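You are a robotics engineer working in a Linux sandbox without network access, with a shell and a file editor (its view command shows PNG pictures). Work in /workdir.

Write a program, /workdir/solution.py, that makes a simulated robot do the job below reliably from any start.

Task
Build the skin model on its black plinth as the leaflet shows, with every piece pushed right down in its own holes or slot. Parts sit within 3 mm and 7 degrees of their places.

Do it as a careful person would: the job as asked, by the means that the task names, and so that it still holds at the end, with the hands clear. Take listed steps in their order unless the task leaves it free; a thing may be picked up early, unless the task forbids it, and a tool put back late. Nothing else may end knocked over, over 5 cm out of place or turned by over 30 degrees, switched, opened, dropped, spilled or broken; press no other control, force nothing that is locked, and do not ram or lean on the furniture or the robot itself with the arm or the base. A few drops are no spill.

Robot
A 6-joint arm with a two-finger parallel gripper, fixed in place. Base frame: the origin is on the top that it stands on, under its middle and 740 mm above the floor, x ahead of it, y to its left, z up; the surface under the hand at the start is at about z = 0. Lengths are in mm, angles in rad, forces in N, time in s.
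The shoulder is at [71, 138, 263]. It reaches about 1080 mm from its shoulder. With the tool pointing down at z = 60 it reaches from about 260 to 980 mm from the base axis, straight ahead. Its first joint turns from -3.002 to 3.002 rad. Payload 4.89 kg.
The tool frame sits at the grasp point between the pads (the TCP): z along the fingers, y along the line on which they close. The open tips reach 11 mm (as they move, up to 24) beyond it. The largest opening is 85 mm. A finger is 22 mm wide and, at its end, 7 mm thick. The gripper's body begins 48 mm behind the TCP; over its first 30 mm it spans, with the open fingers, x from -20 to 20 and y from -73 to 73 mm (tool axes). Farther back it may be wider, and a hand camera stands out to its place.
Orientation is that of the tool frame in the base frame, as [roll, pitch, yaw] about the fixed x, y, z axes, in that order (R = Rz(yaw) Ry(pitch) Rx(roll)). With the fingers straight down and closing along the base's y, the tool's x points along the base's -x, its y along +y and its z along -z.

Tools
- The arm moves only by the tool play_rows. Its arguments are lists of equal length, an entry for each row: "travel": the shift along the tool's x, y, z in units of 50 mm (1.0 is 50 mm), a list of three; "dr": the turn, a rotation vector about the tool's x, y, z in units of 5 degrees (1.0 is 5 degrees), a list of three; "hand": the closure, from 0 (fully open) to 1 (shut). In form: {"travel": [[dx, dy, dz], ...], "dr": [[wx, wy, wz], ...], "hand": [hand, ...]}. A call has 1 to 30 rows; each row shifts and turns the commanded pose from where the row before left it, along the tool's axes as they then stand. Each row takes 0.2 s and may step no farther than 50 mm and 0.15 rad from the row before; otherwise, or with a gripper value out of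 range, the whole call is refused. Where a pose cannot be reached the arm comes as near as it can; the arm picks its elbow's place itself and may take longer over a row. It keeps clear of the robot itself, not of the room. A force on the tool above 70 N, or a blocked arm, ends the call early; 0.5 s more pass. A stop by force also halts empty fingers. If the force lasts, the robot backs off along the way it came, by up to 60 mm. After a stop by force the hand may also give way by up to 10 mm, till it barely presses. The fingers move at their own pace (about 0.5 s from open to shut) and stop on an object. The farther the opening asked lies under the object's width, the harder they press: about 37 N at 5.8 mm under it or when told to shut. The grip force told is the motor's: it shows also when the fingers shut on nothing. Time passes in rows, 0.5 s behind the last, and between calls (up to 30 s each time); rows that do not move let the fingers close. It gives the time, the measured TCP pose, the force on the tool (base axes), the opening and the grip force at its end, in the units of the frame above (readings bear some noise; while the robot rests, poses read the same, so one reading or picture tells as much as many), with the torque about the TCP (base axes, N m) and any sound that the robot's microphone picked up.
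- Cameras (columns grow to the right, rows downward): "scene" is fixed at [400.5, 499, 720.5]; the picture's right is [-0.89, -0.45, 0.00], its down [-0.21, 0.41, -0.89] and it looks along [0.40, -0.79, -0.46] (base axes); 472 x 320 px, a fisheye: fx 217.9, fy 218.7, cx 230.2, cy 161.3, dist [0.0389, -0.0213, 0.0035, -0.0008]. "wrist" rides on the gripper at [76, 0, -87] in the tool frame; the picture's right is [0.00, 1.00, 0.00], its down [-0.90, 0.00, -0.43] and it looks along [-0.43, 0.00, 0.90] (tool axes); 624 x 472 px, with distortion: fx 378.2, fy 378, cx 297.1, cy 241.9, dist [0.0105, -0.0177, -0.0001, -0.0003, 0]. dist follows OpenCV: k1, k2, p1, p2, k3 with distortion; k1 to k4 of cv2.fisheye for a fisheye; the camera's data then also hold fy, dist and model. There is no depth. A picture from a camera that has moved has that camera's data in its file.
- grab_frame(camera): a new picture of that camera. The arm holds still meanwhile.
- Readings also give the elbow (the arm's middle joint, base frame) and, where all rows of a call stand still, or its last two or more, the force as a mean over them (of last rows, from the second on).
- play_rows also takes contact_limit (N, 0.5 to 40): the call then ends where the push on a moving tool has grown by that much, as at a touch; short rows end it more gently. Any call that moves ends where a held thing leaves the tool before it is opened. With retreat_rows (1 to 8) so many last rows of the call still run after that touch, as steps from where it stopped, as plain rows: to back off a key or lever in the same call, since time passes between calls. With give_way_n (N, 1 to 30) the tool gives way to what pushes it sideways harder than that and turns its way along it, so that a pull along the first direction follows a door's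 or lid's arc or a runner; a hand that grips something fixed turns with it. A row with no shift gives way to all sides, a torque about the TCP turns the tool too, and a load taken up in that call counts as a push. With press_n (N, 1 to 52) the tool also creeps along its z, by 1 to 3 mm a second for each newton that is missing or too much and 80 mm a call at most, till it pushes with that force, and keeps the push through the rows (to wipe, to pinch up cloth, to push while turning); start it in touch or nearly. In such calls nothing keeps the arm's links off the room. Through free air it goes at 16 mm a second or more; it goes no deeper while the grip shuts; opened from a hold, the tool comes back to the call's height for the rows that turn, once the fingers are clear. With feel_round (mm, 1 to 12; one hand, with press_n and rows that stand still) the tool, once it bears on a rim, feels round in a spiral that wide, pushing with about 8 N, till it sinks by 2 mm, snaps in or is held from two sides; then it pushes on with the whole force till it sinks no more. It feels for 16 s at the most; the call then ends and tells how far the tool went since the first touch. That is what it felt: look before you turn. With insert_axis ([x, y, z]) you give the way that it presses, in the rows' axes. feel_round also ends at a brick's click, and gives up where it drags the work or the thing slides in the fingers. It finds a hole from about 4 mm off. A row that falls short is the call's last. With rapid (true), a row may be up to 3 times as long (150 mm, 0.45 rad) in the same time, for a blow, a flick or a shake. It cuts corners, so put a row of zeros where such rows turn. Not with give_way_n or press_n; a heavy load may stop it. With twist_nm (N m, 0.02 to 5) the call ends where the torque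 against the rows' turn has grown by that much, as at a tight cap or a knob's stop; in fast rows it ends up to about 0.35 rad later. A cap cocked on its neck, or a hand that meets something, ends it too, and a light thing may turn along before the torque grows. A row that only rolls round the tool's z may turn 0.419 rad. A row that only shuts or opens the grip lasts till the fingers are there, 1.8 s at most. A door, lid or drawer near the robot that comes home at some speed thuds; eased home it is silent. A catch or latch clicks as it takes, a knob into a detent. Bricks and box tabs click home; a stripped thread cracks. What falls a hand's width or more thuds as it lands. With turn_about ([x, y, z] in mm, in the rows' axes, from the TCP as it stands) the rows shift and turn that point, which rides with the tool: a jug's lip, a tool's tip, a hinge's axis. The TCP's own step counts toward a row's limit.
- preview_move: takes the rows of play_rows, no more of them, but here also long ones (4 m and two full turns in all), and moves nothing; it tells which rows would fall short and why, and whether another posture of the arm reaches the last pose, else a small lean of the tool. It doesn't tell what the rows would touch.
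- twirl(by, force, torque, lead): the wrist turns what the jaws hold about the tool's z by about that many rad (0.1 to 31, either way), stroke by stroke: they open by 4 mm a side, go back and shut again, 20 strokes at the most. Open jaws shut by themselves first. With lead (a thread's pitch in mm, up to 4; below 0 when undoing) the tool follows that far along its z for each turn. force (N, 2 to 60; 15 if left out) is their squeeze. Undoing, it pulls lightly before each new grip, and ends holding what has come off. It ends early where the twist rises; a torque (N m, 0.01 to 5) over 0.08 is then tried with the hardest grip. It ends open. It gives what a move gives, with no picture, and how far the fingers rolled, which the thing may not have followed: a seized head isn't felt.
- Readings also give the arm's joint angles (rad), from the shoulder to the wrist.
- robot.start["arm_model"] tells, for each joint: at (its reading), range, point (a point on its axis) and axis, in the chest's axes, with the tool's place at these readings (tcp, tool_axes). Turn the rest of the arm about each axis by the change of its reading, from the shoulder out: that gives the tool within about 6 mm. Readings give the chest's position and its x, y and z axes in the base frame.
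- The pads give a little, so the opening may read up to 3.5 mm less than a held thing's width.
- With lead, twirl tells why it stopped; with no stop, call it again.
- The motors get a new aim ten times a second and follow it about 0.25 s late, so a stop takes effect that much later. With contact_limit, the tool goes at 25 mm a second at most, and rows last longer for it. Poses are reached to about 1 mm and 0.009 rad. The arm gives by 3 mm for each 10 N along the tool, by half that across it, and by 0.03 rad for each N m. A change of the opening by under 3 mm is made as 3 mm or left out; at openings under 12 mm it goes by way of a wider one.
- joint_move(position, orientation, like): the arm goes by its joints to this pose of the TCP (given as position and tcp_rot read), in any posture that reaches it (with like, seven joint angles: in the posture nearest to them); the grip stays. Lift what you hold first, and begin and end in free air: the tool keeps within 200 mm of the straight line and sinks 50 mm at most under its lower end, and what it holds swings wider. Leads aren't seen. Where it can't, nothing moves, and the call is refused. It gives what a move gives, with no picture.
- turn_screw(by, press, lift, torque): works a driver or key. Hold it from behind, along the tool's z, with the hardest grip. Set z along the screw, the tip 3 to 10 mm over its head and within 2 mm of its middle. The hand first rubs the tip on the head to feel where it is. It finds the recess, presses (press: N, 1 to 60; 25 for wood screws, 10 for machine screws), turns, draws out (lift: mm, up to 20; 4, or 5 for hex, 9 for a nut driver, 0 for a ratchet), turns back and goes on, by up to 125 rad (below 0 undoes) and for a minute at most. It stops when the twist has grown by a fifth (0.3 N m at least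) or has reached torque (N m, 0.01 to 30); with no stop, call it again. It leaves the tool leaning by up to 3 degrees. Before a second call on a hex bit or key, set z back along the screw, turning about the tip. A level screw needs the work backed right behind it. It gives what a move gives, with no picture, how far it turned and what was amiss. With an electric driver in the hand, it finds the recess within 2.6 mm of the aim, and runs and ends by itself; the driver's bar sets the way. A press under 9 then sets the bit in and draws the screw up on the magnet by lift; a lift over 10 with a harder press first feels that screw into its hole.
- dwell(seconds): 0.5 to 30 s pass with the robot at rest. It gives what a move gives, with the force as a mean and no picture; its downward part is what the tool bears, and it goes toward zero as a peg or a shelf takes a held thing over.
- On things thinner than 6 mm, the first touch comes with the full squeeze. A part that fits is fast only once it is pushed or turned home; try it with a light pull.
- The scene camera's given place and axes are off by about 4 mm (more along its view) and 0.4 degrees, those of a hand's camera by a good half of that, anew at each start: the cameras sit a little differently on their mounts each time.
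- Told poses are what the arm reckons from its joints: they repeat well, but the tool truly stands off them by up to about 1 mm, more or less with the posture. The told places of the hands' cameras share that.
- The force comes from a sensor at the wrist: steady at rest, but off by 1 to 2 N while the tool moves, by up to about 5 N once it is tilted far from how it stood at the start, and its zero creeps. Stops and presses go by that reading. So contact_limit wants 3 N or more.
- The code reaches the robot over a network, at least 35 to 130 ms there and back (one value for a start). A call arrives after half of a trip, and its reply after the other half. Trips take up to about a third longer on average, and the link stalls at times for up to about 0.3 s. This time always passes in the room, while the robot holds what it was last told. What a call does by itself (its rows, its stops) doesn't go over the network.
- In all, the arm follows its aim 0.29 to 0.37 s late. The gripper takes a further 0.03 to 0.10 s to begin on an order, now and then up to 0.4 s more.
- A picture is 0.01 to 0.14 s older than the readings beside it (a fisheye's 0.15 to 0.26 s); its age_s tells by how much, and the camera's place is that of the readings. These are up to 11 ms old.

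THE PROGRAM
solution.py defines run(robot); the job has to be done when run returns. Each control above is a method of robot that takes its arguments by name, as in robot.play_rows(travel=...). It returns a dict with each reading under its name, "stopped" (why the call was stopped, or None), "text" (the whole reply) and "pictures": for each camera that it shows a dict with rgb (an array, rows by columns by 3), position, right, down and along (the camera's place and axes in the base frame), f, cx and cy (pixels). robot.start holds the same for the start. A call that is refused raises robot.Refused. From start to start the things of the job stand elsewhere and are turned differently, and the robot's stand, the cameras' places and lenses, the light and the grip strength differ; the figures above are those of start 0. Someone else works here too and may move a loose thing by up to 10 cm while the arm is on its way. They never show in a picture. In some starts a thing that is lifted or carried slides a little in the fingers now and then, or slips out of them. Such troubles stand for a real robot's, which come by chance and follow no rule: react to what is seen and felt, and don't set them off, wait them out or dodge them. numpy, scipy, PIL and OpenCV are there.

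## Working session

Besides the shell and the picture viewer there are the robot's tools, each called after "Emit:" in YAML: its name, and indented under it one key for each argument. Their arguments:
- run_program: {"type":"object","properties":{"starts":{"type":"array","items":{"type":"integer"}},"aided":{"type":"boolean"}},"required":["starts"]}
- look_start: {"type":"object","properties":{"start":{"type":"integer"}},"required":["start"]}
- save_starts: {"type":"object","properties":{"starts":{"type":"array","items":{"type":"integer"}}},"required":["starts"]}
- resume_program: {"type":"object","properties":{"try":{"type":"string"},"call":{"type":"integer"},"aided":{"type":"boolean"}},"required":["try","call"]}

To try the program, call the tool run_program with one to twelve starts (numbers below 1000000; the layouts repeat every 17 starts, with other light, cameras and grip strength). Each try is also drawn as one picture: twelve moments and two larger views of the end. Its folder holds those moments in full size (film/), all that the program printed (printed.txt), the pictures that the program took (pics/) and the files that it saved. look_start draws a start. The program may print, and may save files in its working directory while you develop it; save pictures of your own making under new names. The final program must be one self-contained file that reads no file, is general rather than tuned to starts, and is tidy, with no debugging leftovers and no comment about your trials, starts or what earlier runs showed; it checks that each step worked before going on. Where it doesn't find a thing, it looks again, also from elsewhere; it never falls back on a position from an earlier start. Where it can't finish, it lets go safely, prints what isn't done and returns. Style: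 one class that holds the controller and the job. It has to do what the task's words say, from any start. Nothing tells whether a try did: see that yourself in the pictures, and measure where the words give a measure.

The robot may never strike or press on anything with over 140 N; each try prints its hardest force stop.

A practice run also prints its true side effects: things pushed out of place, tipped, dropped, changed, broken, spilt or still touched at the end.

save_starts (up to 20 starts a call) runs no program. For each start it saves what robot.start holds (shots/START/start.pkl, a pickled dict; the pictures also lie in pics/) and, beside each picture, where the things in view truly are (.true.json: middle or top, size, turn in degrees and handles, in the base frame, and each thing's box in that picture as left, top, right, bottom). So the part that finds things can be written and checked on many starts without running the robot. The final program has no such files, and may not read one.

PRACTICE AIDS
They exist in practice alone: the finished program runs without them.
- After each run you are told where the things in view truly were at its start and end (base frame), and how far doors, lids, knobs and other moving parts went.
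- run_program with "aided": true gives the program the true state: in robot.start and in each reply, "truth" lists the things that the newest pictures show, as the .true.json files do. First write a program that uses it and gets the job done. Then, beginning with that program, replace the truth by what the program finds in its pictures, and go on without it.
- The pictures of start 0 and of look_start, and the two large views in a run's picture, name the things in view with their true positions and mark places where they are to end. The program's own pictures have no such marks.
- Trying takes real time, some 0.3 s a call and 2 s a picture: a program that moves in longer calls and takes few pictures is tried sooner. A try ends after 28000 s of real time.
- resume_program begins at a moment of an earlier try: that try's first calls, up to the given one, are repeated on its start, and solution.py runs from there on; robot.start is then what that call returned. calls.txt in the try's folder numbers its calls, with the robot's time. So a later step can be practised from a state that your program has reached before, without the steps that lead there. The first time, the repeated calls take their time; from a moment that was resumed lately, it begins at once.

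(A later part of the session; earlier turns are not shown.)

View /workdir/runs/002_start1/pics/000_wrist.png

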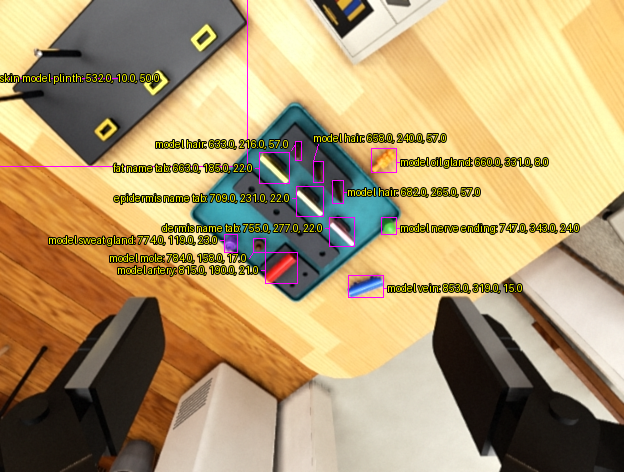

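View /workdir/runs/002_start1/pics/000_scene.png

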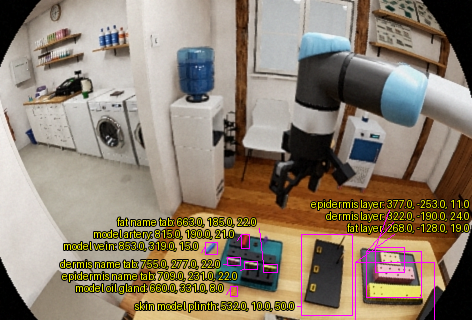

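```bash
cd /workdir; mkdir -p v; cat > mont.py <<'E'
import pickle,numpy as np,cv2,json
from PIL import Image
W=[];S=[]
for s in range(17):
    d=pickle.load(open(f'shots/{s}/start.pkl','rb'))
    W.append(d['pictures']['wrist']['rgb']);S.append(d['pictures']['scene']['rgb'])
    p=d['pictures']
    print(s,d['position'],d['tcp_rot'],p['scene']['position'],p['scene']['along'],p['scene']['rgb'].shape,p['wrist']['rgb'].shape,p['wrist']['f'],p['wrist']['position']-d['position'],p['wrist']['along'],p['wrist']['model'],p['scene']['model'])
def m(L,c,name):
    h=max(x.shape[0] for x in L);w=max(x.shape[1] for x in L)
    r=(len(L)+c-1)//c
    o=np.zeros((r*h,c*w,3),np.uint8)
    for i,x in enumerate(L): o[i//c*h:i//c*h+x.shape[0],i%c*w:i%c*w+x.shape[1]]=x
    Image.fromarray(o).save(name)
m(W[:9],3,'v/w0.png');m(W[9:],3,'v/w1.png');m(S,4,'v/s.png')
E
python mont.py
python - <<'E'
import json
for s in range(17):
    T={}
    for c in ('scene','wrist'):
        for t in json.load(open(f'/workdir/shots/{s}/pics/000_{c}.true.json'))['things']:
            T[(t['name'],tuple(t['centre']))]=t
    print('start',s)
    for t in T.values(): print('   ',t['name'],t['centre'],t['size'],t['yaw'],t['tilt'],t['foot_top_z'])
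E
```

```text
0 [558.1, 94.1, 286.1] [3.141, -0.002, 3.14] [400.5 499.  720.5] [ 0.403  -0.7897 -0.4626] (320, 472, 3) (472, 624, 3) 378.2 [-75.2   0.1  86.4] [ 4.289e-01  4.000e-04 -9.034e-01] radial fisheye
1 [609.4, 216.7, 433.6] [-3.141, 0.0, 3.142] [400.8 499.5 720.4] [ 0.7211 -0.4276 -0.5451] (320, 472, 3) (472, 624, 3) 378.2 [-75.8  -0.1  86.1] [ 0.4295  0.001  -0.903 ] radial fisheye
2 [415.5, 413.4, 329.8] [3.142, 0.0, -3.141] [ 401.1 -499.   719.7] [ 0.5577  0.448  -0.6988] (320, 472, 3) (472, 624, 3) 378.2 [-75.5  -0.1  85.9] [ 4.297e-01  5.000e-04 -9.030e-01] radial fisheye
3 [353.1, 291.1, 298.8] [-3.141, 0.002, 3.14] [ 220.6 -499.   720.3] [ 0.4706  0.8529 -0.2262] (320, 472, 3) (472, 624, 3) 378.2 [-76.    0.1  86. ] [ 4.323e-01 -1.000e-04 -9.018e-01] radial fisheye
4 [571.0, 30.7, 292.9] [3.141, -0.002, 3.142] [ 399.7 -649.5  720. ] [-0.2888  0.4289 -0.8559] (320, 472, 3) (472, 624, 3) 378.2 [-75.6   0.2  86.2] [ 4.315e-01  7.000e-04 -9.021e-01] radial fisheye
5 [447.5, -367.4, 289.0] [-3.142, 0.0, 3.142] [ 221.  -649.5  559.9] [ 0.7583  0.4295 -0.4904] (320, 472, 3) (472, 624, 3) 378.2 [-75.5   0.1  86.1] [ 4.291e-01 -7.000e-04 -9.032e-01] radial fisheye
6 [618.5, 193.2, 352.7] [3.142, 0.0, 3.141] [ 220.8 -499.8  719.7] [ 0.6542  0.1511 -0.741 ] (320, 472, 3) (472, 624, 3) 378.2 [-75.7  -0.2  86.1] [ 4.292e-01 -3.000e-04 -9.032e-01] radial fisheye
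7 [760.2, 177.2, 155.4] [3.141, 0.0, -3.141] [  50.7 -650.2  720.2] [ 0.6079 -0.1572 -0.7783] (320, 472, 3) (472, 624, 3) 378.2 [-75.5  -0.1  85.9] [ 0.4303  0.0021 -0.9027] radial fisheye
8 [319.9, 378.5, 338.3] [3.141, 0.0, -3.142] [400.9 499.5 720.5] [ 0.7812 -0.3608 -0.5094] (320, 472, 3) (472, 624, 3) 378.2 [-75.4  -0.2  85.9] [ 0.4313  0.0018 -0.9022] radial fisheye
9 [609.0, 46.6, 346.4] [3.141, 0.0, -3.14] [ 399.8 -498.8  561. ] [-0.0887  0.9876 -0.1299] (320, 472, 3) (472, 624, 3) 378.2 [-75.2  -0.1  86. ] [ 0.4292 -0.001  -0.9032] radial fisheye
10 [489.4, 355.9, 301.6] [3.141, 0.0, 3.141] [ 220.  -498.8  720.8] [-0.0336  0.981  -0.1912] (320, 472, 3) (472, 624, 3) 378.2 [-75.5  -0.4  86.2] [ 4.295e-01 -6.000e-04 -9.031e-01] radial fisheye
11 [293.1, -455.1, 330.9] [-3.14, 0.0, -3.141] [  51.  -649.6  560.7] [ 0.8436  0.3582 -0.4   ] (320, 472, 3) (472, 624, 3) 378.2 [-75.5   0.4  86.2] [ 0.4312 -0.0011 -0.9023] radial fisheye
12 [615.9, 212.8, 353.8] [3.142, 0.001, -3.14] [399.8 499.5 720. ] [-0.1271 -0.4198 -0.8987] (320, 472, 3) (472, 624, 3) 378.2 [-75.6  -0.1  86. ] [ 4.323e-01  9.000e-04 -9.018e-01] radial fisheye
13 [612.7, 234.2, 353.2] [-3.14, 0.0, 3.142] [ 221.  -499.4  720.8] [ 0.811   0.5441 -0.2148] (320, 472, 3) (472, 624, 3) 378.2 [-75.3   0.   86.1] [ 4.302e-01 -7.000e-04 -9.027e-01] radial fisheye
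14 [416.6, 207.7, 270.6] [-3.142, 0.0, -3.142] [ 400.8 -649.3  560. ] [ 0.6998  0.495  -0.515 ] (320, 472, 3) (472, 624, 3) 378.2 [-75.5   0.   86.2] [ 4.301e-01  6.000e-04 -9.028e-01] radial fisheye
15 [545.8, 293.4, 254.4] [-3.141, 0.002, -3.141] [ 400.5 -649.3  559.7] [ 0.4389  0.5854 -0.6817] (320, 472, 3) (472, 624, 3) 378.2 [-75.7  -0.2  86.4] [ 0.4326  0.0015 -0.9016] radial fisheye
16 [576.5, -136.1, 299.0] [3.141, 0.0, -3.14] [219.5 499.3 560.3] [-0.4389 -0.6316 -0.6391] (320, 472, 3) (472, 624, 3) 378.2 [-75.4  -0.2  86. ] [ 4.302e-01 -4.000e-04 -9.027e-01] radial fisheye
start 0
    skin model plinth [616.0, 31.0, 50.0] [280.0, 125.0, 99.0] -48.0 0 [0.0, 99.0]
    fat layer [301.0, -179.0, 19.0] [250.0, 56.0, 30.0] 45.0 0 [4.0, 34.0]
    dermis layer [359.0, -238.0, 24.0] [175.0, 56.0, 40.0] 45.0 0 [4.0, 44.0]
    epidermis layer [418.0, -297.0, 11.0] [95.0, 56.0, 14.0] 45.0 0 [4.0, 18.0]
    model artery [780.0, 288.0, 19.0] [15.0, 54.0, 29.0] -14.0 0 [4.0, 33.0]
    model vein [859.0, 248.0, 17.0] [15.0, 54.0, 29.0] -52.0 9 [-2.0, 35.0]
    model sweat gland [821.0, 104.0, 23.0] [17.0, 17.0, 38.0] -175.0 0 [4.0, 42.0]
    model mole [749.0, 88.0, 17.0] [17.0, 17.0, 25.0] 66.0 0 [4.0, 29.0]
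    model oil gland [834.0, 188.0, 24.0] [17.0, 17.0, 36.0] -90.0 0 [6.0, 42.0]
    model nerve ending [718.0, 295.0, 20.0] [17.0, 17.0, 39.0] 41.0 0 [0.0, 39.0]
    model hair [668.0, 181.0, 57.0] [9.0, 9.0, 106.0] 45.0 0 [4.0, 110.0]
    model hair [693.0, 205.0, 57.0] [9.0, 9.0, 106.0] 45.0 0 [4.0, 110.0]
    model hair [718.0, 230.0, 57.0] [9.0, 9.0, 106.0] 45.0 0 [4.0, 110.0]
    epidermis name tab [745.0, 196.0, 22.0] [46.0, 6.0, 36.0] 45.0 0 [4.0, 40.0]
    dermis name tab [790.0, 242.0, 22.0] [46.0, 6.0, 36.0] 45.0 0 [4.0, 40.0]
    fat name tab [699.0, 150.0, 22.0] [46.0, 6.0, 36.0] 45.0 0 [4.0, 40.0]
start 1
    skin model plinth [532.0, 10.0, 50.0] [280.0, 125.0, 99.0] 127.0 0 [0.0, 99.0]
    fat layer [268.0, -128.0, 19.0] [250.0, 56.0, 30.0] 41.0 0 [4.0, 34.0]
    dermis layer [322.0, -190.0, 24.0] [175.0, 56.0, 40.0] 41.0 0 [4.0, 44.0]
    epidermis layer [377.0, -253.0, 11.0] [95.0, 56.0, 14.0] 41.0 0 [4.0, 18.0]
    model artery [815.0, 190.0, 21.0] [15.0, 54.0, 29.0] 45.0 0 [6.0, 35.0]
    model vein [853.0, 319.0, 15.0] [15.0, 54.0, 29.0] 24.0 0 [0.0, 29.0]
    model sweat gland [774.0, 119.0, 23.0] [17.0, 17.0, 38.0] -13.0 0 [4.0, 42.0]
    model mole [784.0, 158.0, 17.0] [17.0, 17.0, 25.0] 92.0 180 [4.0, 29.0]
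    model oil gland [660.0, 331.0, 8.0] [17.0, 17.0, 36.0] -135.0 90 [-2.0, 19.0]
    model nerve ending [747.0, 343.0, 24.0] [17.0, 17.0, 39.0] -141.0 0 [4.0, 43.0]
    model hair [633.0, 216.0, 57.0] [9.0, 9.0, 106.0] 45.0 0 [4.0, 110.0]
    model hair [658.0, 240.0, 57.0] [9.0, 9.0, 106.0] 45.0 0 [4.0, 110.0]
    model hair [682.0, 265.0, 57.0] [9.0, 9.0, 106.0] 45.0 0 [4.0, 110.0]
    epidermis name tab [709.0, 231.0, 22.0] [46.0, 6.0, 36.0] 45.0 0 [4.0, 40.0]
    dermis name tab [755.0, 277.0, 22.0] [46.0, 6.0, 36.0] 45.0 0 [4.0, 40.0]
    fat name tab [663.0, 185.0, 22.0] [46.0, 6.0, 36.0] 45.0 0 [4.0, 40.0]
start 2
    skin model plinth [611.0, 13.0, 50.0] [280.0, 125.0, 99.0] 82.0 0 [0.0, 99.0]
    fat layer [747.0, -271.0, 19.0] [250.0, 56.0, 30.0] 135.0 0 [4.0, 34.0]
    dermis layer [806.0, -212.0, 24.0] [175.0, 56.0, 40.0] 135.0 0 [4.0, 44.0]
    epidermis layer [865.0, -154.0, 11.0] [95.0, 56.0, 14.0] 135.0 0 [4.0, 18.0]
    model artery [308.0, 344.0, 15.0] [15.0, 54.0, 29.0] -65.0 0 [0.0, 29.0]
    model vein [433.0, 283.0, 21.0] [15.0, 54.0, 29.0] 4.0 0 [6.0, 35.0]
    model sweat gland [460.0, 213.0, 23.0] [17.0, 17.0, 38.0] 57.0 0 [4.0, 42.0]
    model mole [499.0, 193.0, 17.0] [17.0, 17.0, 25.0] 38.0 0 [4.0, 29.0]
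    model oil gland [196.0, 251.0, 18.0] [17.0, 17.0, 36.0] 19.0 0 [0.0, 36.0]
    model nerve ending [268.0, 187.0, 24.0] [17.0, 17.0, 39.0] -44.0 0 [4.0, 43.0]
    model hair [376.0, 96.0, 57.0] [9.0, 9.0, 106.0] 133.0 0 [4.0, 110.0]
    model hair [352.0, 122.0, 57.0] [9.0, 9.0, 106.0] 133.0 0 [4.0, 110.0]
    model hair [328.0, 147.0, 57.0] [9.0, 9.0, 106.0] 133.0 0 [4.0, 110.0]
    epidermis name tab [363.0, 173.0, 22.0] [46.0, 6.0, 36.0] 133.0 0 [4.0, 40.0]
    dermis name tab [319.0, 221.0, 22.0] [46.0, 6.0, 36.0] 133.0 0 [4.0, 40.0]
    fat name tab [407.0, 125.0, 22.0] [46.0, 6.0, 36.0] 133.0 0 [4.0, 40.0]
start 3
    skin model plinth [561.0, -4.0, 50.0] [280.0, 125.0, 99.0] 132.0 0 [0.0, 99.0]
    fat layer [342.0, -121.0, 19.0] [250.0, 56.0, 30.0] 46.0 0 [4.0, 34.0]
    dermis layer [402.0, -178.0, 24.0] [175.0, 56.0, 40.0] 46.0 0 [4.0, 44.0]
    epidermis layer [502.0, -186.0, 11.0] [95.0, 56.0, 14.0] 35.0 0 [4.0, 18.0]
    model artery [805.0, 325.0, 6.0] [15.0, 54.0, 29.0] -166.0 81 [-3.0, 16.0]
    model vein [883.0, 287.0, 15.0] [15.0, 54.0, 29.0] -119.0 0 [0.0, 29.0]
    model sweat gland [820.0, 103.0, 23.0] [17.0, 17.0, 38.0] -32.0 0 [4.0, 42.0]
    model mole [766.0, 81.0, 17.0] [17.0, 17.0, 25.0] 119.0 0 [4.0, 29.0]
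    model oil gland [822.0, 183.0, 24.0] [17.0, 17.0, 36.0] 147.0 0 [6.0, 42.0]
    model hair [662.0, 184.0, 57.0] [9.0, 9.0, 106.0] 44.0 0 [4.0, 110.0]
    model hair [687.0, 208.0, 57.0] [9.0, 9.0, 106.0] 44.0 0 [4.0, 110.0]
    model hair [712.0, 233.0, 57.0] [9.0, 9.0, 106.0] 44.0 0 [4.0, 110.0]
    epidermis name tab [739.0, 198.0, 22.0] [46.0, 6.0, 36.0] 44.0 0 [4.0, 40.0]
    dermis name tab [785.0, 243.0, 22.0] [46.0, 6.0, 36.0] 44.0 0 [4.0, 40.0]
    fat name tab [692.0, 153.0, 22.0] [46.0, 6.0, 36.0] 44.0 0 [4.0, 40.0]
    skin model leaflet [390.0, 218.0, 133.0] [420.0, 193.0, 265.0] 51.0 0 [0.0, 265.0]
start 4
    skin model plinth [560.0, -39.0, 50.0] [280.0, 125.0, 99.0] 122.0 0 [0.0, 99.0]
    fat layer [293.0, -188.0, 19.0] [250.0, 56.0, 30.0] 48.0 0 [4.0, 34.0]
    dermis layer [355.0, -244.0, 24.0] [175.0, 56.0, 40.0] 48.0 0 [4.0, 44.0]
    epidermis layer [417.0, -299.0, 11.0] [95.0, 56.0, 14.0] 48.0 0 [4.0, 18.0]
    model artery [930.0, 237.0, 15.0] [15.0, 54.0, 29.0] 133.0 0 [0.0, 29.0]
    model vein [863.0, 279.0, 6.0] [15.0, 54.0, 29.0] 144.0 81 [-3.0, 16.0]
    model sweat gland [814.0, 109.0, 12.0] [17.0, 17.0, 38.0] 39.0 90 [0.0, 24.0]
    model mole [776.0, 82.0, 17.0] [17.0, 17.0, 25.0] -176.0 0 [4.0, 29.0]
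    model oil gland [963.0, 222.0, 18.0] [17.0, 17.0, 36.0] 146.0 0 [0.0, 36.0]
    model nerve ending [734.0, 272.0, 24.0] [17.0, 17.0, 39.0] -87.0 0 [4.0, 43.0]
    model hair [668.0, 181.0, 57.0] [9.0, 9.0, 106.0] 45.0 0 [4.0, 110.0]
    model hair [693.0, 205.0, 57.0] [9.0, 9.0, 106.0] 45.0 0 [4.0, 110.0]
    model hair [718.0, 230.0, 57.0] [9.0, 9.0, 106.0] 45.0 0 [4.0, 110.0]
    epidermis name tab [745.0, 196.0, 22.0] [46.0, 6.0, 36.0] 45.0 0 [4.0, 40.0]
    dermis name tab [790.0, 242.0, 22.0] [46.0, 6.0, 36.0] 45.0 0 [4.0, 40.0]
    fat name tab [699.0, 150.0, 22.0] [46.0, 6.0, 36.0] 45.0 0 [4.0, 40.0]
start 5
    skin model plinth [407.0, -438.0, 50.0] [280.0, 125.0, 99.0] -170.0 0 [0.0, 99.0]
    fat layer [333.0, -723.0, 19.0] [250.0, 56.0, 30.0] 91.0 0 [4.0, 34.0]
    dermis layer [416.0, -721.0, 24.0] [175.0, 56.0, 40.0] 91.0 0 [4.0, 44.0]
    epidermis layer [499.0, -719.0, 11.0] [95.0, 56.0, 14.0] 91.0 0 [4.0, 18.0]
    model artery [474.0, -104.0, 21.0] [15.0, 54.0, 29.0] -12.0 0 [6.0, 35.0]
    model vein [442.0, 26.0, 15.0] [15.0, 54.0, 29.0] 70.0 0 [0.0, 29.0]
    model sweat gland [518.0, -209.0, 23.0] [17.0, 17.0, 38.0] 139.0 0 [4.0, 42.0]
    model mole [472.0, -219.0, 17.0] [17.0, 17.0, 25.0] -63.0 0 [4.0, 29.0]
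    model oil gland [361.0, -91.0, 22.0] [17.0, 17.0, 36.0] -104.0 0 [4.0, 40.0]
    model nerve ending [435.0, -59.0, 26.0] [17.0, 17.0, 39.0] 90.0 0 [6.0, 45.0]
    model hair [345.0, -200.0, 57.0] [9.0, 9.0, 106.0] 90.0 0 [4.0, 110.0]
    model hair [345.0, -165.0, 57.0] [9.0, 9.0, 106.0] 90.0 0 [4.0, 110.0]
    model hair [345.0, -130.0, 57.0] [9.0, 9.0, 106.0] 90.0 0 [4.0, 110.0]
    epidermis name tab [388.0, -135.0, 22.0] [46.0, 6.0, 36.0] 90.0 0 [4.0, 40.0]
    dermis name tab [388.0, -70.0, 22.0] [46.0, 6.0, 36.0] 90.0 0 [4.0, 40.0]
    fat name tab [388.0, -200.0, 22.0] [46.0, 6.0, 36.0] 90.0 0 [4.0, 40.0]
start 6
    skin model plinth [567.0, 5.0, 50.0] [280.0, 125.0, 99.0] 166.0 0 [0.0, 99.0]
    fat layer [305.0, -171.0, 19.0] [250.0, 56.0, 30.0] 43.0 0 [4.0, 34.0]
    dermis layer [362.0, -232.0, 24.0] [175.0, 56.0, 40.0] 43.0 0 [4.0, 44.0]
    epidermis layer [402.0, -314.0, 11.0] [95.0, 56.0, 14.0] -138.0 0 [4.0, 18.0]
    model artery [761.0, 292.0, 19.0] [15.0, 54.0, 29.0] -138.0 0 [4.0, 33.0]
    model vein [896.0, 181.0, 19.0] [15.0, 54.0, 29.0] -150.0 26 [3.0, 35.0]
    model sweat gland [779.0, 98.0, 23.0] [17.0, 17.0, 38.0] 14.0 0 [4.0, 42.0]
    model mole [691.0, 133.0, 16.0] [17.0, 17.0, 25.0] -59.0 35 [0.0, 32.0]
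    model oil gland [687.0, 326.0, 8.0] [17.0, 17.0, 36.0] -143.0 90 [-2.0, 19.0]
    model nerve ending [877.0, 275.0, 20.0] [17.0, 17.0, 39.0] -23.0 0 [0.0, 39.0]
    model hair [658.0, 188.0, 57.0] [9.0, 9.0, 106.0] 42.0 0 [4.0, 110.0]
    model hair [683.0, 211.0, 57.0] [9.0, 9.0, 106.0] 42.0 0 [4.0, 110.0]
    model hair [709.0, 235.0, 57.0] [9.0, 9.0, 106.0] 42.0 0 [4.0, 110.0]
    epidermis name tab [735.0, 200.0, 22.0] [46.0, 6.0, 36.0] 42.0 0 [4.0, 40.0]
    dermis name tab [783.0, 244.0, 22.0] [46.0, 6.0, 36.0] 42.0 0 [4.0, 40.0]
    fat name tab [686.0, 156.0, 22.0] [46.0, 6.0, 36.0] 42.0 0 [4.0, 40.0]
start 7
    skin model plinth [528.0, -39.0, 50.0] [280.0, 125.0, 99.0] 135.0 0 [0.0, 99.0]
    fat layer [297.0, -185.0, 19.0] [250.0, 56.0, 30.0] 46.0 0 [4.0, 34.0]
    dermis layer [357.0, -243.0, 24.0] [175.0, 56.0, 40.0] 46.0 0 [4.0, 44.0]
    epidermis layer [416.0, -301.0, 11.0] [95.0, 56.0, 14.0] 46.0 0 [4.0, 18.0]
    model artery [736.0, 319.0, 15.0] [15.0, 54.0, 29.0] -57.0 0 [0.0, 29.0]
    model vein [932.0, 255.0, 15.0] [15.0, 54.0, 29.0] 162.0 0 [0.0, 29.0]
    model sweat gland [776.0, 77.0, 12.0] [17.0, 17.0, 38.0] -130.0 90 [2.0, 23.0]
    model mole [832.0, 109.0, 17.0] [17.0, 17.0, 25.0] -41.0 0 [4.0, 29.0]
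    model oil gland [783.0, 287.0, 22.0] [17.0, 17.0, 36.0] 85.0 0 [4.0, 40.0]
    model nerve ending [810.0, 162.0, 26.0] [17.0, 17.0, 39.0] -118.0 0 [6.0, 45.0]
    model hair [668.0, 180.0, 57.0] [9.0, 9.0, 106.0] 45.0 0 [4.0, 110.0]
    model hair [693.0, 205.0, 57.0] [9.0, 9.0, 106.0] 45.0 0 [4.0, 110.0]
    model hair [718.0, 230.0, 57.0] [9.0, 9.0, 106.0] 45.0 0 [4.0, 110.0]
    epidermis name tab [745.0, 196.0, 22.0] [46.0, 6.0, 36.0] 45.0 0 [4.0, 40.0]
    dermis name tab [791.0, 242.0, 22.0] [46.0, 6.0, 36.0] 45.0 0 [4.0, 40.0]
    fat name tab [699.0, 150.0, 22.0] [46.0, 6.0, 36.0] 45.0 0 [4.0, 40.0]
start 8
    skin model plinth [531.0, 72.0, 50.0] [280.0, 125.0, 99.0] -54.0 0 [0.0, 99.0]
    fat layer [240.0, -89.0, 19.0] [250.0, 56.0, 30.0] 47.0 0 [4.0, 34.0]
    dermis layer [301.0, -145.0, 24.0] [175.0, 56.0, 40.0] 47.0 0 [4.0, 44.0]
    epidermis layer [361.0, -202.0, 11.0] [95.0, 56.0, 14.0] 47.0 0 [4.0, 18.0]
    model artery [875.0, 304.0, 15.0] [15.0, 54.0, 29.0] -13.0 0 [0.0, 29.0]
    model vein [725.0, 373.0, 17.0] [15.0, 54.0, 29.0] 142.0 7 [-1.0, 35.0]
    model sweat gland [733.0, 178.0, 23.0] [17.0, 17.0, 38.0] -171.0 0 [4.0, 42.0]
    model oil gland [724.0, 294.0, 20.0] [17.0, 17.0, 36.0] 132.0 34 [1.0, 40.0]
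    model nerve ending [674.0, 337.0, 24.0] [17.0, 17.0, 39.0] 58.0 0 [4.0, 43.0]
    model hair [597.0, 251.0, 57.0] [9.0, 9.0, 106.0] 45.0 0 [4.0, 110.0]
    model hair [622.0, 276.0, 57.0] [9.0, 9.0, 106.0] 45.0 0 [4.0, 110.0]
    model hair [647.0, 301.0, 57.0] [9.0, 9.0, 106.0] 45.0 0 [4.0, 110.0]
    epidermis name tab [674.0, 267.0, 22.0] [46.0, 6.0, 36.0] 45.0 0 [4.0, 40.0]
    dermis name tab [718.0, 315.0, 22.0] [46.0, 6.0, 36.0] 45.0 12 [4.0, 40.0]
    fat name tab [628.0, 221.0, 22.0] [46.0, 6.0, 36.0] 45.0 0 [4.0, 40.0]
    skin model leaflet [373.0, 342.0, 133.0] [420.0, 193.0, 265.0] 55.0 0 [0.0, 265.0]
start 9
    skin model plinth [610.0, 30.0, 50.0] [280.0, 125.0, 99.0] -45.0 0 [0.0, 99.0]
    fat layer [295.0, -182.0, 19.0] [250.0, 56.0, 30.0] 45.0 0 [4.0, 34.0]
    dermis layer [354.0, -240.0, 24.0] [175.0, 56.0, 40.0] 45.0 0 [4.0, 44.0]
    epidermis layer [412.0, -299.0, 11.0] [95.0, 56.0, 14.0] 45.0 0 [4.0, 18.0]
    model artery [953.0, 213.0, 15.0] [15.0, 54.0, 29.0] -72.0 0 [0.0, 29.0]
    model vein [905.0, 248.0, 6.0] [15.0, 54.0, 29.0] 3.0 81 [-3.0, 16.0]
    model sweat gland [747.0, 65.0, 23.0] [17.0, 17.0, 38.0] 170.0 0 [4.0, 42.0]
    model mole [783.0, 113.0, 17.0] [17.0, 17.0, 25.0] -90.0 0 [4.0, 29.0]
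    model oil gland [798.0, 183.0, 24.0] [17.0, 17.0, 36.0] 45.0 0 [6.0, 42.0]
    model nerve ending [789.0, 358.0, 20.0] [17.0, 17.0, 39.0] -125.0 0 [0.0, 39.0]
    model hair [668.0, 181.0, 57.0] [9.0, 9.0, 106.0] 45.0 0 [4.0, 110.0]
    model hair [693.0, 205.0, 57.0] [9.0, 9.0, 106.0] 45.0 0 [4.0, 110.0]
    model hair [718.0, 230.0, 57.0] [9.0, 9.0, 106.0] 45.0 0 [4.0, 110.0]
    epidermis name tab [745.0, 196.0, 22.0] [46.0, 6.0, 36.0] 45.0 0 [4.0, 40.0]
    dermis name tab [790.0, 242.0, 22.0] [46.0, 6.0, 36.0] 45.0 0 [4.0, 40.0]
    fat name tab [699.0, 150.0, 22.0] [46.0, 6.0, 36.0] 45.0 0 [4.0, 40.0]
start 10
    skin model plinth [573.0, -9.0, 50.0] [280.0, 125.0, 99.0] 112.0 0 [0.0, 99.0]
    fat layer [307.0, -168.0, 19.0] [250.0, 56.0, 30.0] 46.0 0 [4.0, 34.0]
    dermis layer [367.0, -226.0, 24.0] [175.0, 56.0, 40.0] 46.0 0 [4.0, 44.0]
    epidermis layer [426.0, -284.0, 11.0] [95.0, 56.0, 14.0] 46.0 0 [4.0, 18.0]
    model artery [849.0, 115.0, 19.0] [15.0, 54.0, 29.0] 111.0 11 [2.0, 36.0]
    model vein [952.0, 216.0, 15.0] [15.0, 54.0, 29.0] 176.0 0 [0.0, 29.0]
    model sweat gland [702.0, 103.0, 23.0] [17.0, 17.0, 38.0] -125.0 0 [4.0, 42.0]
    model mole [778.0, 60.0, 17.0] [17.0, 17.0, 25.0] 140.0 0 [4.0, 29.0]
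    model oil gland [849.0, 317.0, 18.0] [17.0, 17.0, 36.0] -87.0 0 [0.0, 36.0]
    model nerve ending [840.0, 298.0, 9.0] [17.0, 17.0, 39.0] -118.0 90 [-3.0, 20.0]
    model hair [693.0, 205.0, 57.0] [9.0, 9.0, 106.0] 45.0 0 [4.0, 110.0]
    model hair [718.0, 230.0, 57.0] [9.0, 9.0, 106.0] 45.0 0 [4.0, 110.0]
    epidermis name tab [745.0, 196.0, 22.0] [46.0, 6.0, 36.0] 45.0 0 [4.0, 40.0]
    dermis name tab [790.0, 242.0, 22.0] [46.0, 6.0, 36.0] 45.0 0 [4.0, 40.0]
    fat name tab [699.0, 150.0, 22.0] [46.0, 6.0, 36.0] 45.0 0 [4.0, 40.0]
    skin model leaflet [430.0, 253.0, 133.0] [420.0, 193.0, 265.0] 42.0 0 [0.0, 265.0]
start 11
    skin model plinth [424.0, -437.0, 50.0] [280.0, 125.0, 99.0] -179.0 0 [0.0, 99.0]
    fat layer [337.0, -691.0, 19.0] [250.0, 56.0, 30.0] 84.0 0 [4.0, 34.0]
    dermis layer [420.0, -700.0, 24.0] [175.0, 56.0, 40.0] 84.0 0 [4.0, 44.0]
    epidermis layer [502.0, -709.0, 11.0] [95.0, 56.0, 14.0] 84.0 0 [4.0, 18.0]
    model artery [419.0, 16.0, 15.0] [15.0, 54.0, 29.0] 36.0 0 [0.0, 29.0]
    model vein [312.0, 30.0, 6.0] [15.0, 54.0, 29.0] 130.0 81 [-3.0, 16.0]
    model sweat gland [500.0, -149.0, 23.0] [17.0, 17.0, 38.0] 80.0 0 [4.0, 42.0]
    model mole [494.0, -188.0, 17.0] [17.0, 17.0, 25.0] -75.0 0 [4.0, 29.0]
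    model hair [345.0, -200.0, 57.0] [9.0, 9.0, 106.0] 90.0 0 [4.0, 110.0]
    model hair [345.0, -165.0, 57.0] [9.0, 9.0, 106.0] 90.0 0 [4.0, 110.0]
    model hair [345.0, -130.0, 57.0] [9.0, 9.0, 106.0] 90.0 0 [4.0, 110.0]
    epidermis name tab [388.0, -135.0, 22.0] [46.0, 6.0, 36.0] 90.0 0 [4.0, 40.0]
    dermis name tab [388.0, -70.0, 22.0] [46.0, 6.0, 36.0] 90.0 0 [4.0, 40.0]
    fat name tab [388.0, -200.0, 22.0] [46.0, 6.0, 36.0] 90.0 0 [4.0, 40.0]
    skin model leaflet [126.0, -472.0, 133.0] [420.0, 193.0, 265.0] 98.0 0 [0.0, 265.0]
    layer tray [420.0, -700.0, 7.0] [280.0, 250.0, 14.0] 84.0 0 [0.0, 14.0]
start 12
    skin model plinth [553.0, -1.0, 50.0] [280.0, 125.0, 99.0] -95.0 0 [0.0, 99.0]
    fat layer [262.0, -156.0, 19.0] [250.0, 56.0, 30.0] 45.0 0 [4.0, 34.0]
    dermis layer [320.0, -215.0, 24.0] [175.0, 56.0, 40.0] 45.0 0 [4.0, 44.0]
    epidermis layer [378.0, -274.0, 11.0] [95.0, 56.0, 14.0] 45.0 0 [4.0, 18.0]
    model artery [815.0, 190.0, 21.0] [15.0, 54.0, 29.0] 45.0 0 [6.0, 35.0]
    model vein [877.0, 233.0, 17.0] [15.0, 54.0, 29.0] -49.0 10 [-2.0, 36.0]
    model sweat gland [761.0, 146.0, 23.0] [17.0, 17.0, 38.0] -89.0 0 [4.0, 42.0]
    model mole [667.0, 137.0, 17.0] [17.0, 17.0, 25.0] -121.0 0 [4.0, 29.0]
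    model oil gland [929.0, 253.0, 18.0] [17.0, 17.0, 36.0] -64.0 0 [0.0, 36.0]
    model nerve ending [853.0, 268.0, 20.0] [17.0, 17.0, 39.0] -117.0 0 [0.0, 39.0]
    model hair [633.0, 216.0, 57.0] [9.0, 9.0, 106.0] 45.0 0 [4.0, 110.0]
    model hair [658.0, 240.0, 57.0] [9.0, 9.0, 106.0] 45.0 0 [4.0, 110.0]
    model hair [682.0, 265.0, 57.0] [9.0, 9.0, 106.0] 45.0 0 [4.0, 110.0]
    epidermis name tab [709.0, 231.0, 22.0] [46.0, 6.0, 36.0] 45.0 0 [4.0, 40.0]
    dermis name tab [755.0, 277.0, 22.0] [46.0, 6.0, 36.0] 45.0 0 [4.0, 40.0]
    fat name tab [663.0, 185.0, 22.0] [46.0, 6.0, 36.0] 45.0 0 [4.0, 40.0]
start 13
    skin model plinth [576.0, 17.0, 50.0] [280.0, 125.0, 99.0] 125.0 0 [0.0, 99.0]
    fat layer [293.0, -122.0, 19.0] [250.0, 56.0, 30.0] 38.0 0 [4.0, 34.0]
    dermis layer [343.0, -188.0, 24.0] [175.0, 56.0, 40.0] 38.0 0 [4.0, 44.0]
    epidermis layer [394.0, -254.0, 11.0] [95.0, 56.0, 14.0] 38.0 0 [4.0, 18.0]
    model artery [762.0, 343.0, 17.0] [15.0, 54.0, 29.0] -35.0 9 [-2.0, 35.0]
    model vein [887.0, 263.0, 15.0] [15.0, 54.0, 29.0] 12.0 0 [0.0, 29.0]
    model sweat gland [704.0, 121.0, 23.0] [17.0, 17.0, 38.0] -125.0 0 [4.0, 42.0]
    model mole [784.0, 136.0, 13.0] [17.0, 17.0, 25.0] -134.0 90 [2.0, 23.0]
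    model oil gland [852.0, 307.0, 18.0] [17.0, 17.0, 36.0] -4.0 0 [0.0, 36.0]
    model nerve ending [725.0, 390.0, 20.0] [17.0, 17.0, 39.0] 129.0 0 [0.0, 39.0]
    model hair [633.0, 216.0, 57.0] [9.0, 9.0, 106.0] 45.0 0 [4.0, 110.0]
    model hair [658.0, 240.0, 57.0] [9.0, 9.0, 106.0] 45.0 0 [4.0, 110.0]
    model hair [682.0, 265.0, 57.0] [9.0, 9.0, 106.0] 45.0 0 [4.0, 110.0]
    epidermis name tab [709.0, 231.0, 22.0] [46.0, 6.0, 36.0] 45.0 0 [4.0, 40.0]
    dermis name tab [755.0, 277.0, 22.0] [46.0, 6.0, 36.0] 45.0 0 [4.0, 40.0]
    fat name tab [663.0, 185.0, 22.0] [46.0, 6.0, 36.0] 45.0 0 [4.0, 40.0]
start 14
    skin model plinth [573.0, -30.0, 50.0] [280.0, 125.0, 99.0] 127.0 0 [0.0, 99.0]
    fat layer [296.0, -173.0, 19.0] [250.0, 56.0, 30.0] 44.0 0 [4.0, 34.0]
    dermis layer [354.0, -233.0, 24.0] [175.0, 56.0, 40.0] 44.0 0 [4.0, 44.0]
    epidermis layer [459.0, -243.0, 11.0] [95.0, 56.0, 14.0] 55.0 0 [4.0, 18.0]
    model vein [873.0, 307.0, 15.0] [15.0, 54.0, 29.0] -26.0 0 [0.0, 29.0]
    model sweat gland [817.0, 105.0, 13.0] [17.0, 17.0, 38.0] -131.0 90 [1.0, 24.0]
    model mole [775.0, 87.0, 17.0] [17.0, 17.0, 25.0] 15.0 0 [4.0, 29.0]
    model oil gland [754.0, 263.0, 22.0] [17.0, 17.0, 36.0] 61.0 0 [4.0, 40.0]
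    model nerve ending [921.0, 261.0, 20.0] [17.0, 17.0, 39.0] 147.0 0 [0.0, 39.0]
    model hair [671.0, 173.0, 57.0] [9.0, 9.0, 106.0] 45.0 0 [4.0, 110.0]
    model hair [696.0, 198.0, 57.0] [9.0, 9.0, 106.0] 45.0 0 [4.0, 110.0]
    model hair [720.0, 223.0, 57.0] [9.0, 9.0, 106.0] 45.0 0 [4.0, 110.0]
    epidermis name tab [747.0, 189.0, 22.0] [46.0, 6.0, 36.0] 45.0 0 [4.0, 40.0]
    dermis name tab [793.0, 235.0, 22.0] [46.0, 6.0, 36.0] 45.0 0 [4.0, 40.0]
    fat name tab [702.0, 143.0, 22.0] [46.0, 6.0, 36.0] 45.0 0 [4.0, 40.0]
    skin model leaflet [391.0, 213.0, 133.0] [420.0, 193.0, 265.0] 38.0 0 [0.0, 265.0]
start 15
    skin model plinth [552.0, -6.0, 50.0] [280.0, 125.0, 99.0] -92.0 0 [0.0, 99.0]
    fat layer [295.0, -182.0, 19.0] [250.0, 56.0, 30.0] 45.0 0 [4.0, 34.0]
    dermis layer [354.0, -240.0, 24.0] [175.0, 56.0, 40.0] 45.0 0 [4.0, 44.0]
    epidermis layer [379.0, -335.0, 11.0] [95.0, 56.0, 14.0] 39.0 0 [4.0, 18.0]
    model artery [916.0, 167.0, 20.0] [15.0, 54.0, 29.0] 136.0 8 [4.0, 35.0]
    model vein [896.0, 284.0, 15.0] [15.0, 54.0, 29.0] -26.0 0 [0.0, 29.0]
    model mole [845.0, 114.0, 12.0] [17.0, 17.0, 25.0] -131.0 90 [2.0, 23.0]
    model oil gland [743.0, 256.0, 22.0] [17.0, 17.0, 36.0] -156.0 0 [4.0, 40.0]
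    model nerve ending [806.0, 355.0, 20.0] [17.0, 17.0, 39.0] 42.0 0 [0.0, 39.0]
    model hair [676.0, 177.0, 57.0] [9.0, 9.0, 106.0] 46.0 0 [4.0, 110.0]
    model hair [700.0, 203.0, 57.0] [9.0, 9.0, 106.0] 46.0 0 [4.0, 110.0]
    model hair [725.0, 228.0, 57.0] [9.0, 9.0, 106.0] 46.0 0 [4.0, 110.0]
    epidermis name tab [752.0, 194.0, 22.0] [46.0, 6.0, 36.0] 46.0 0 [4.0, 40.0]
    dermis name tab [797.0, 241.0, 22.0] [46.0, 6.0, 36.0] 46.0 0 [4.0, 40.0]
    fat name tab [707.0, 148.0, 22.0] [46.0, 6.0, 36.0] 46.0 0 [4.0, 40.0]
    skin model leaflet [374.0, 191.0, 133.0] [420.0, 193.0, 265.0] 46.0 0 [0.0, 265.0]
start 16
    skin model plinth [416.0, -421.0, 50.0] [280.0, 125.0, 99.0] -174.0 0 [0.0, 99.0]
    fat layer [335.0, -712.0, 19.0] [250.0, 56.0, 30.0] 92.0 0 [4.0, 34.0]
    dermis layer [418.0, -710.0, 24.0] [175.0, 56.0, 40.0] 92.0 0 [4.0, 44.0]
    epidermis layer [501.0, -707.0, 11.0] [95.0, 56.0, 14.0] 92.0 0 [4.0, 18.0]
    model artery [492.0, -90.0, 21.0] [15.0, 54.0, 29.0] 90.0 0 [6.0, 35.0]
    model vein [413.0, 4.0, 6.0] [15.0, 54.0, 29.0] -81.0 81 [-3.0, 16.0]
    model sweat gland [487.0, -190.0, 23.0] [17.0, 17.0, 38.0] -119.0 0 [4.0, 42.0]
    model oil gland [392.0, 66.0, 8.0] [17.0, 17.0, 36.0] 3.0 90 [-2.0, 19.0]
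    model nerve ending [516.0, 12.0, 20.0] [17.0, 17.0, 39.0] 94.0 0 [0.0, 39.0]
    model hair [345.0, -200.0, 57.0] [9.0, 9.0, 106.0] 90.0 0 [4.0, 110.0]
    model hair [345.0, -165.0, 57.0] [9.0, 9.0, 106.0] 90.0 0 [4.0, 110.0]
    model hair [345.0, -130.0, 57.0] [9.0, 9.0, 106.0] 90.0 0 [4.0, 110.0]
    epidermis name tab [388.0, -135.0, 22.0] [46.0, 6.0, 36.0] 90.0 0 [4.0, 40.0]
    dermis name tab [388.0, -70.0, 22.0] [46.0, 6.0, 36.0] 90.0 0 [4.0, 40.0]
    fat name tab [388.0, -200.0, 22.0] [46.0, 6.0, 36.0] 90.0 0 [4.0, 40.0]
    model parts tray [420.0, -130.0, 18.0] [220.0, 220.0, 36.0] 90.0 0 [0.0, 36.0]
```

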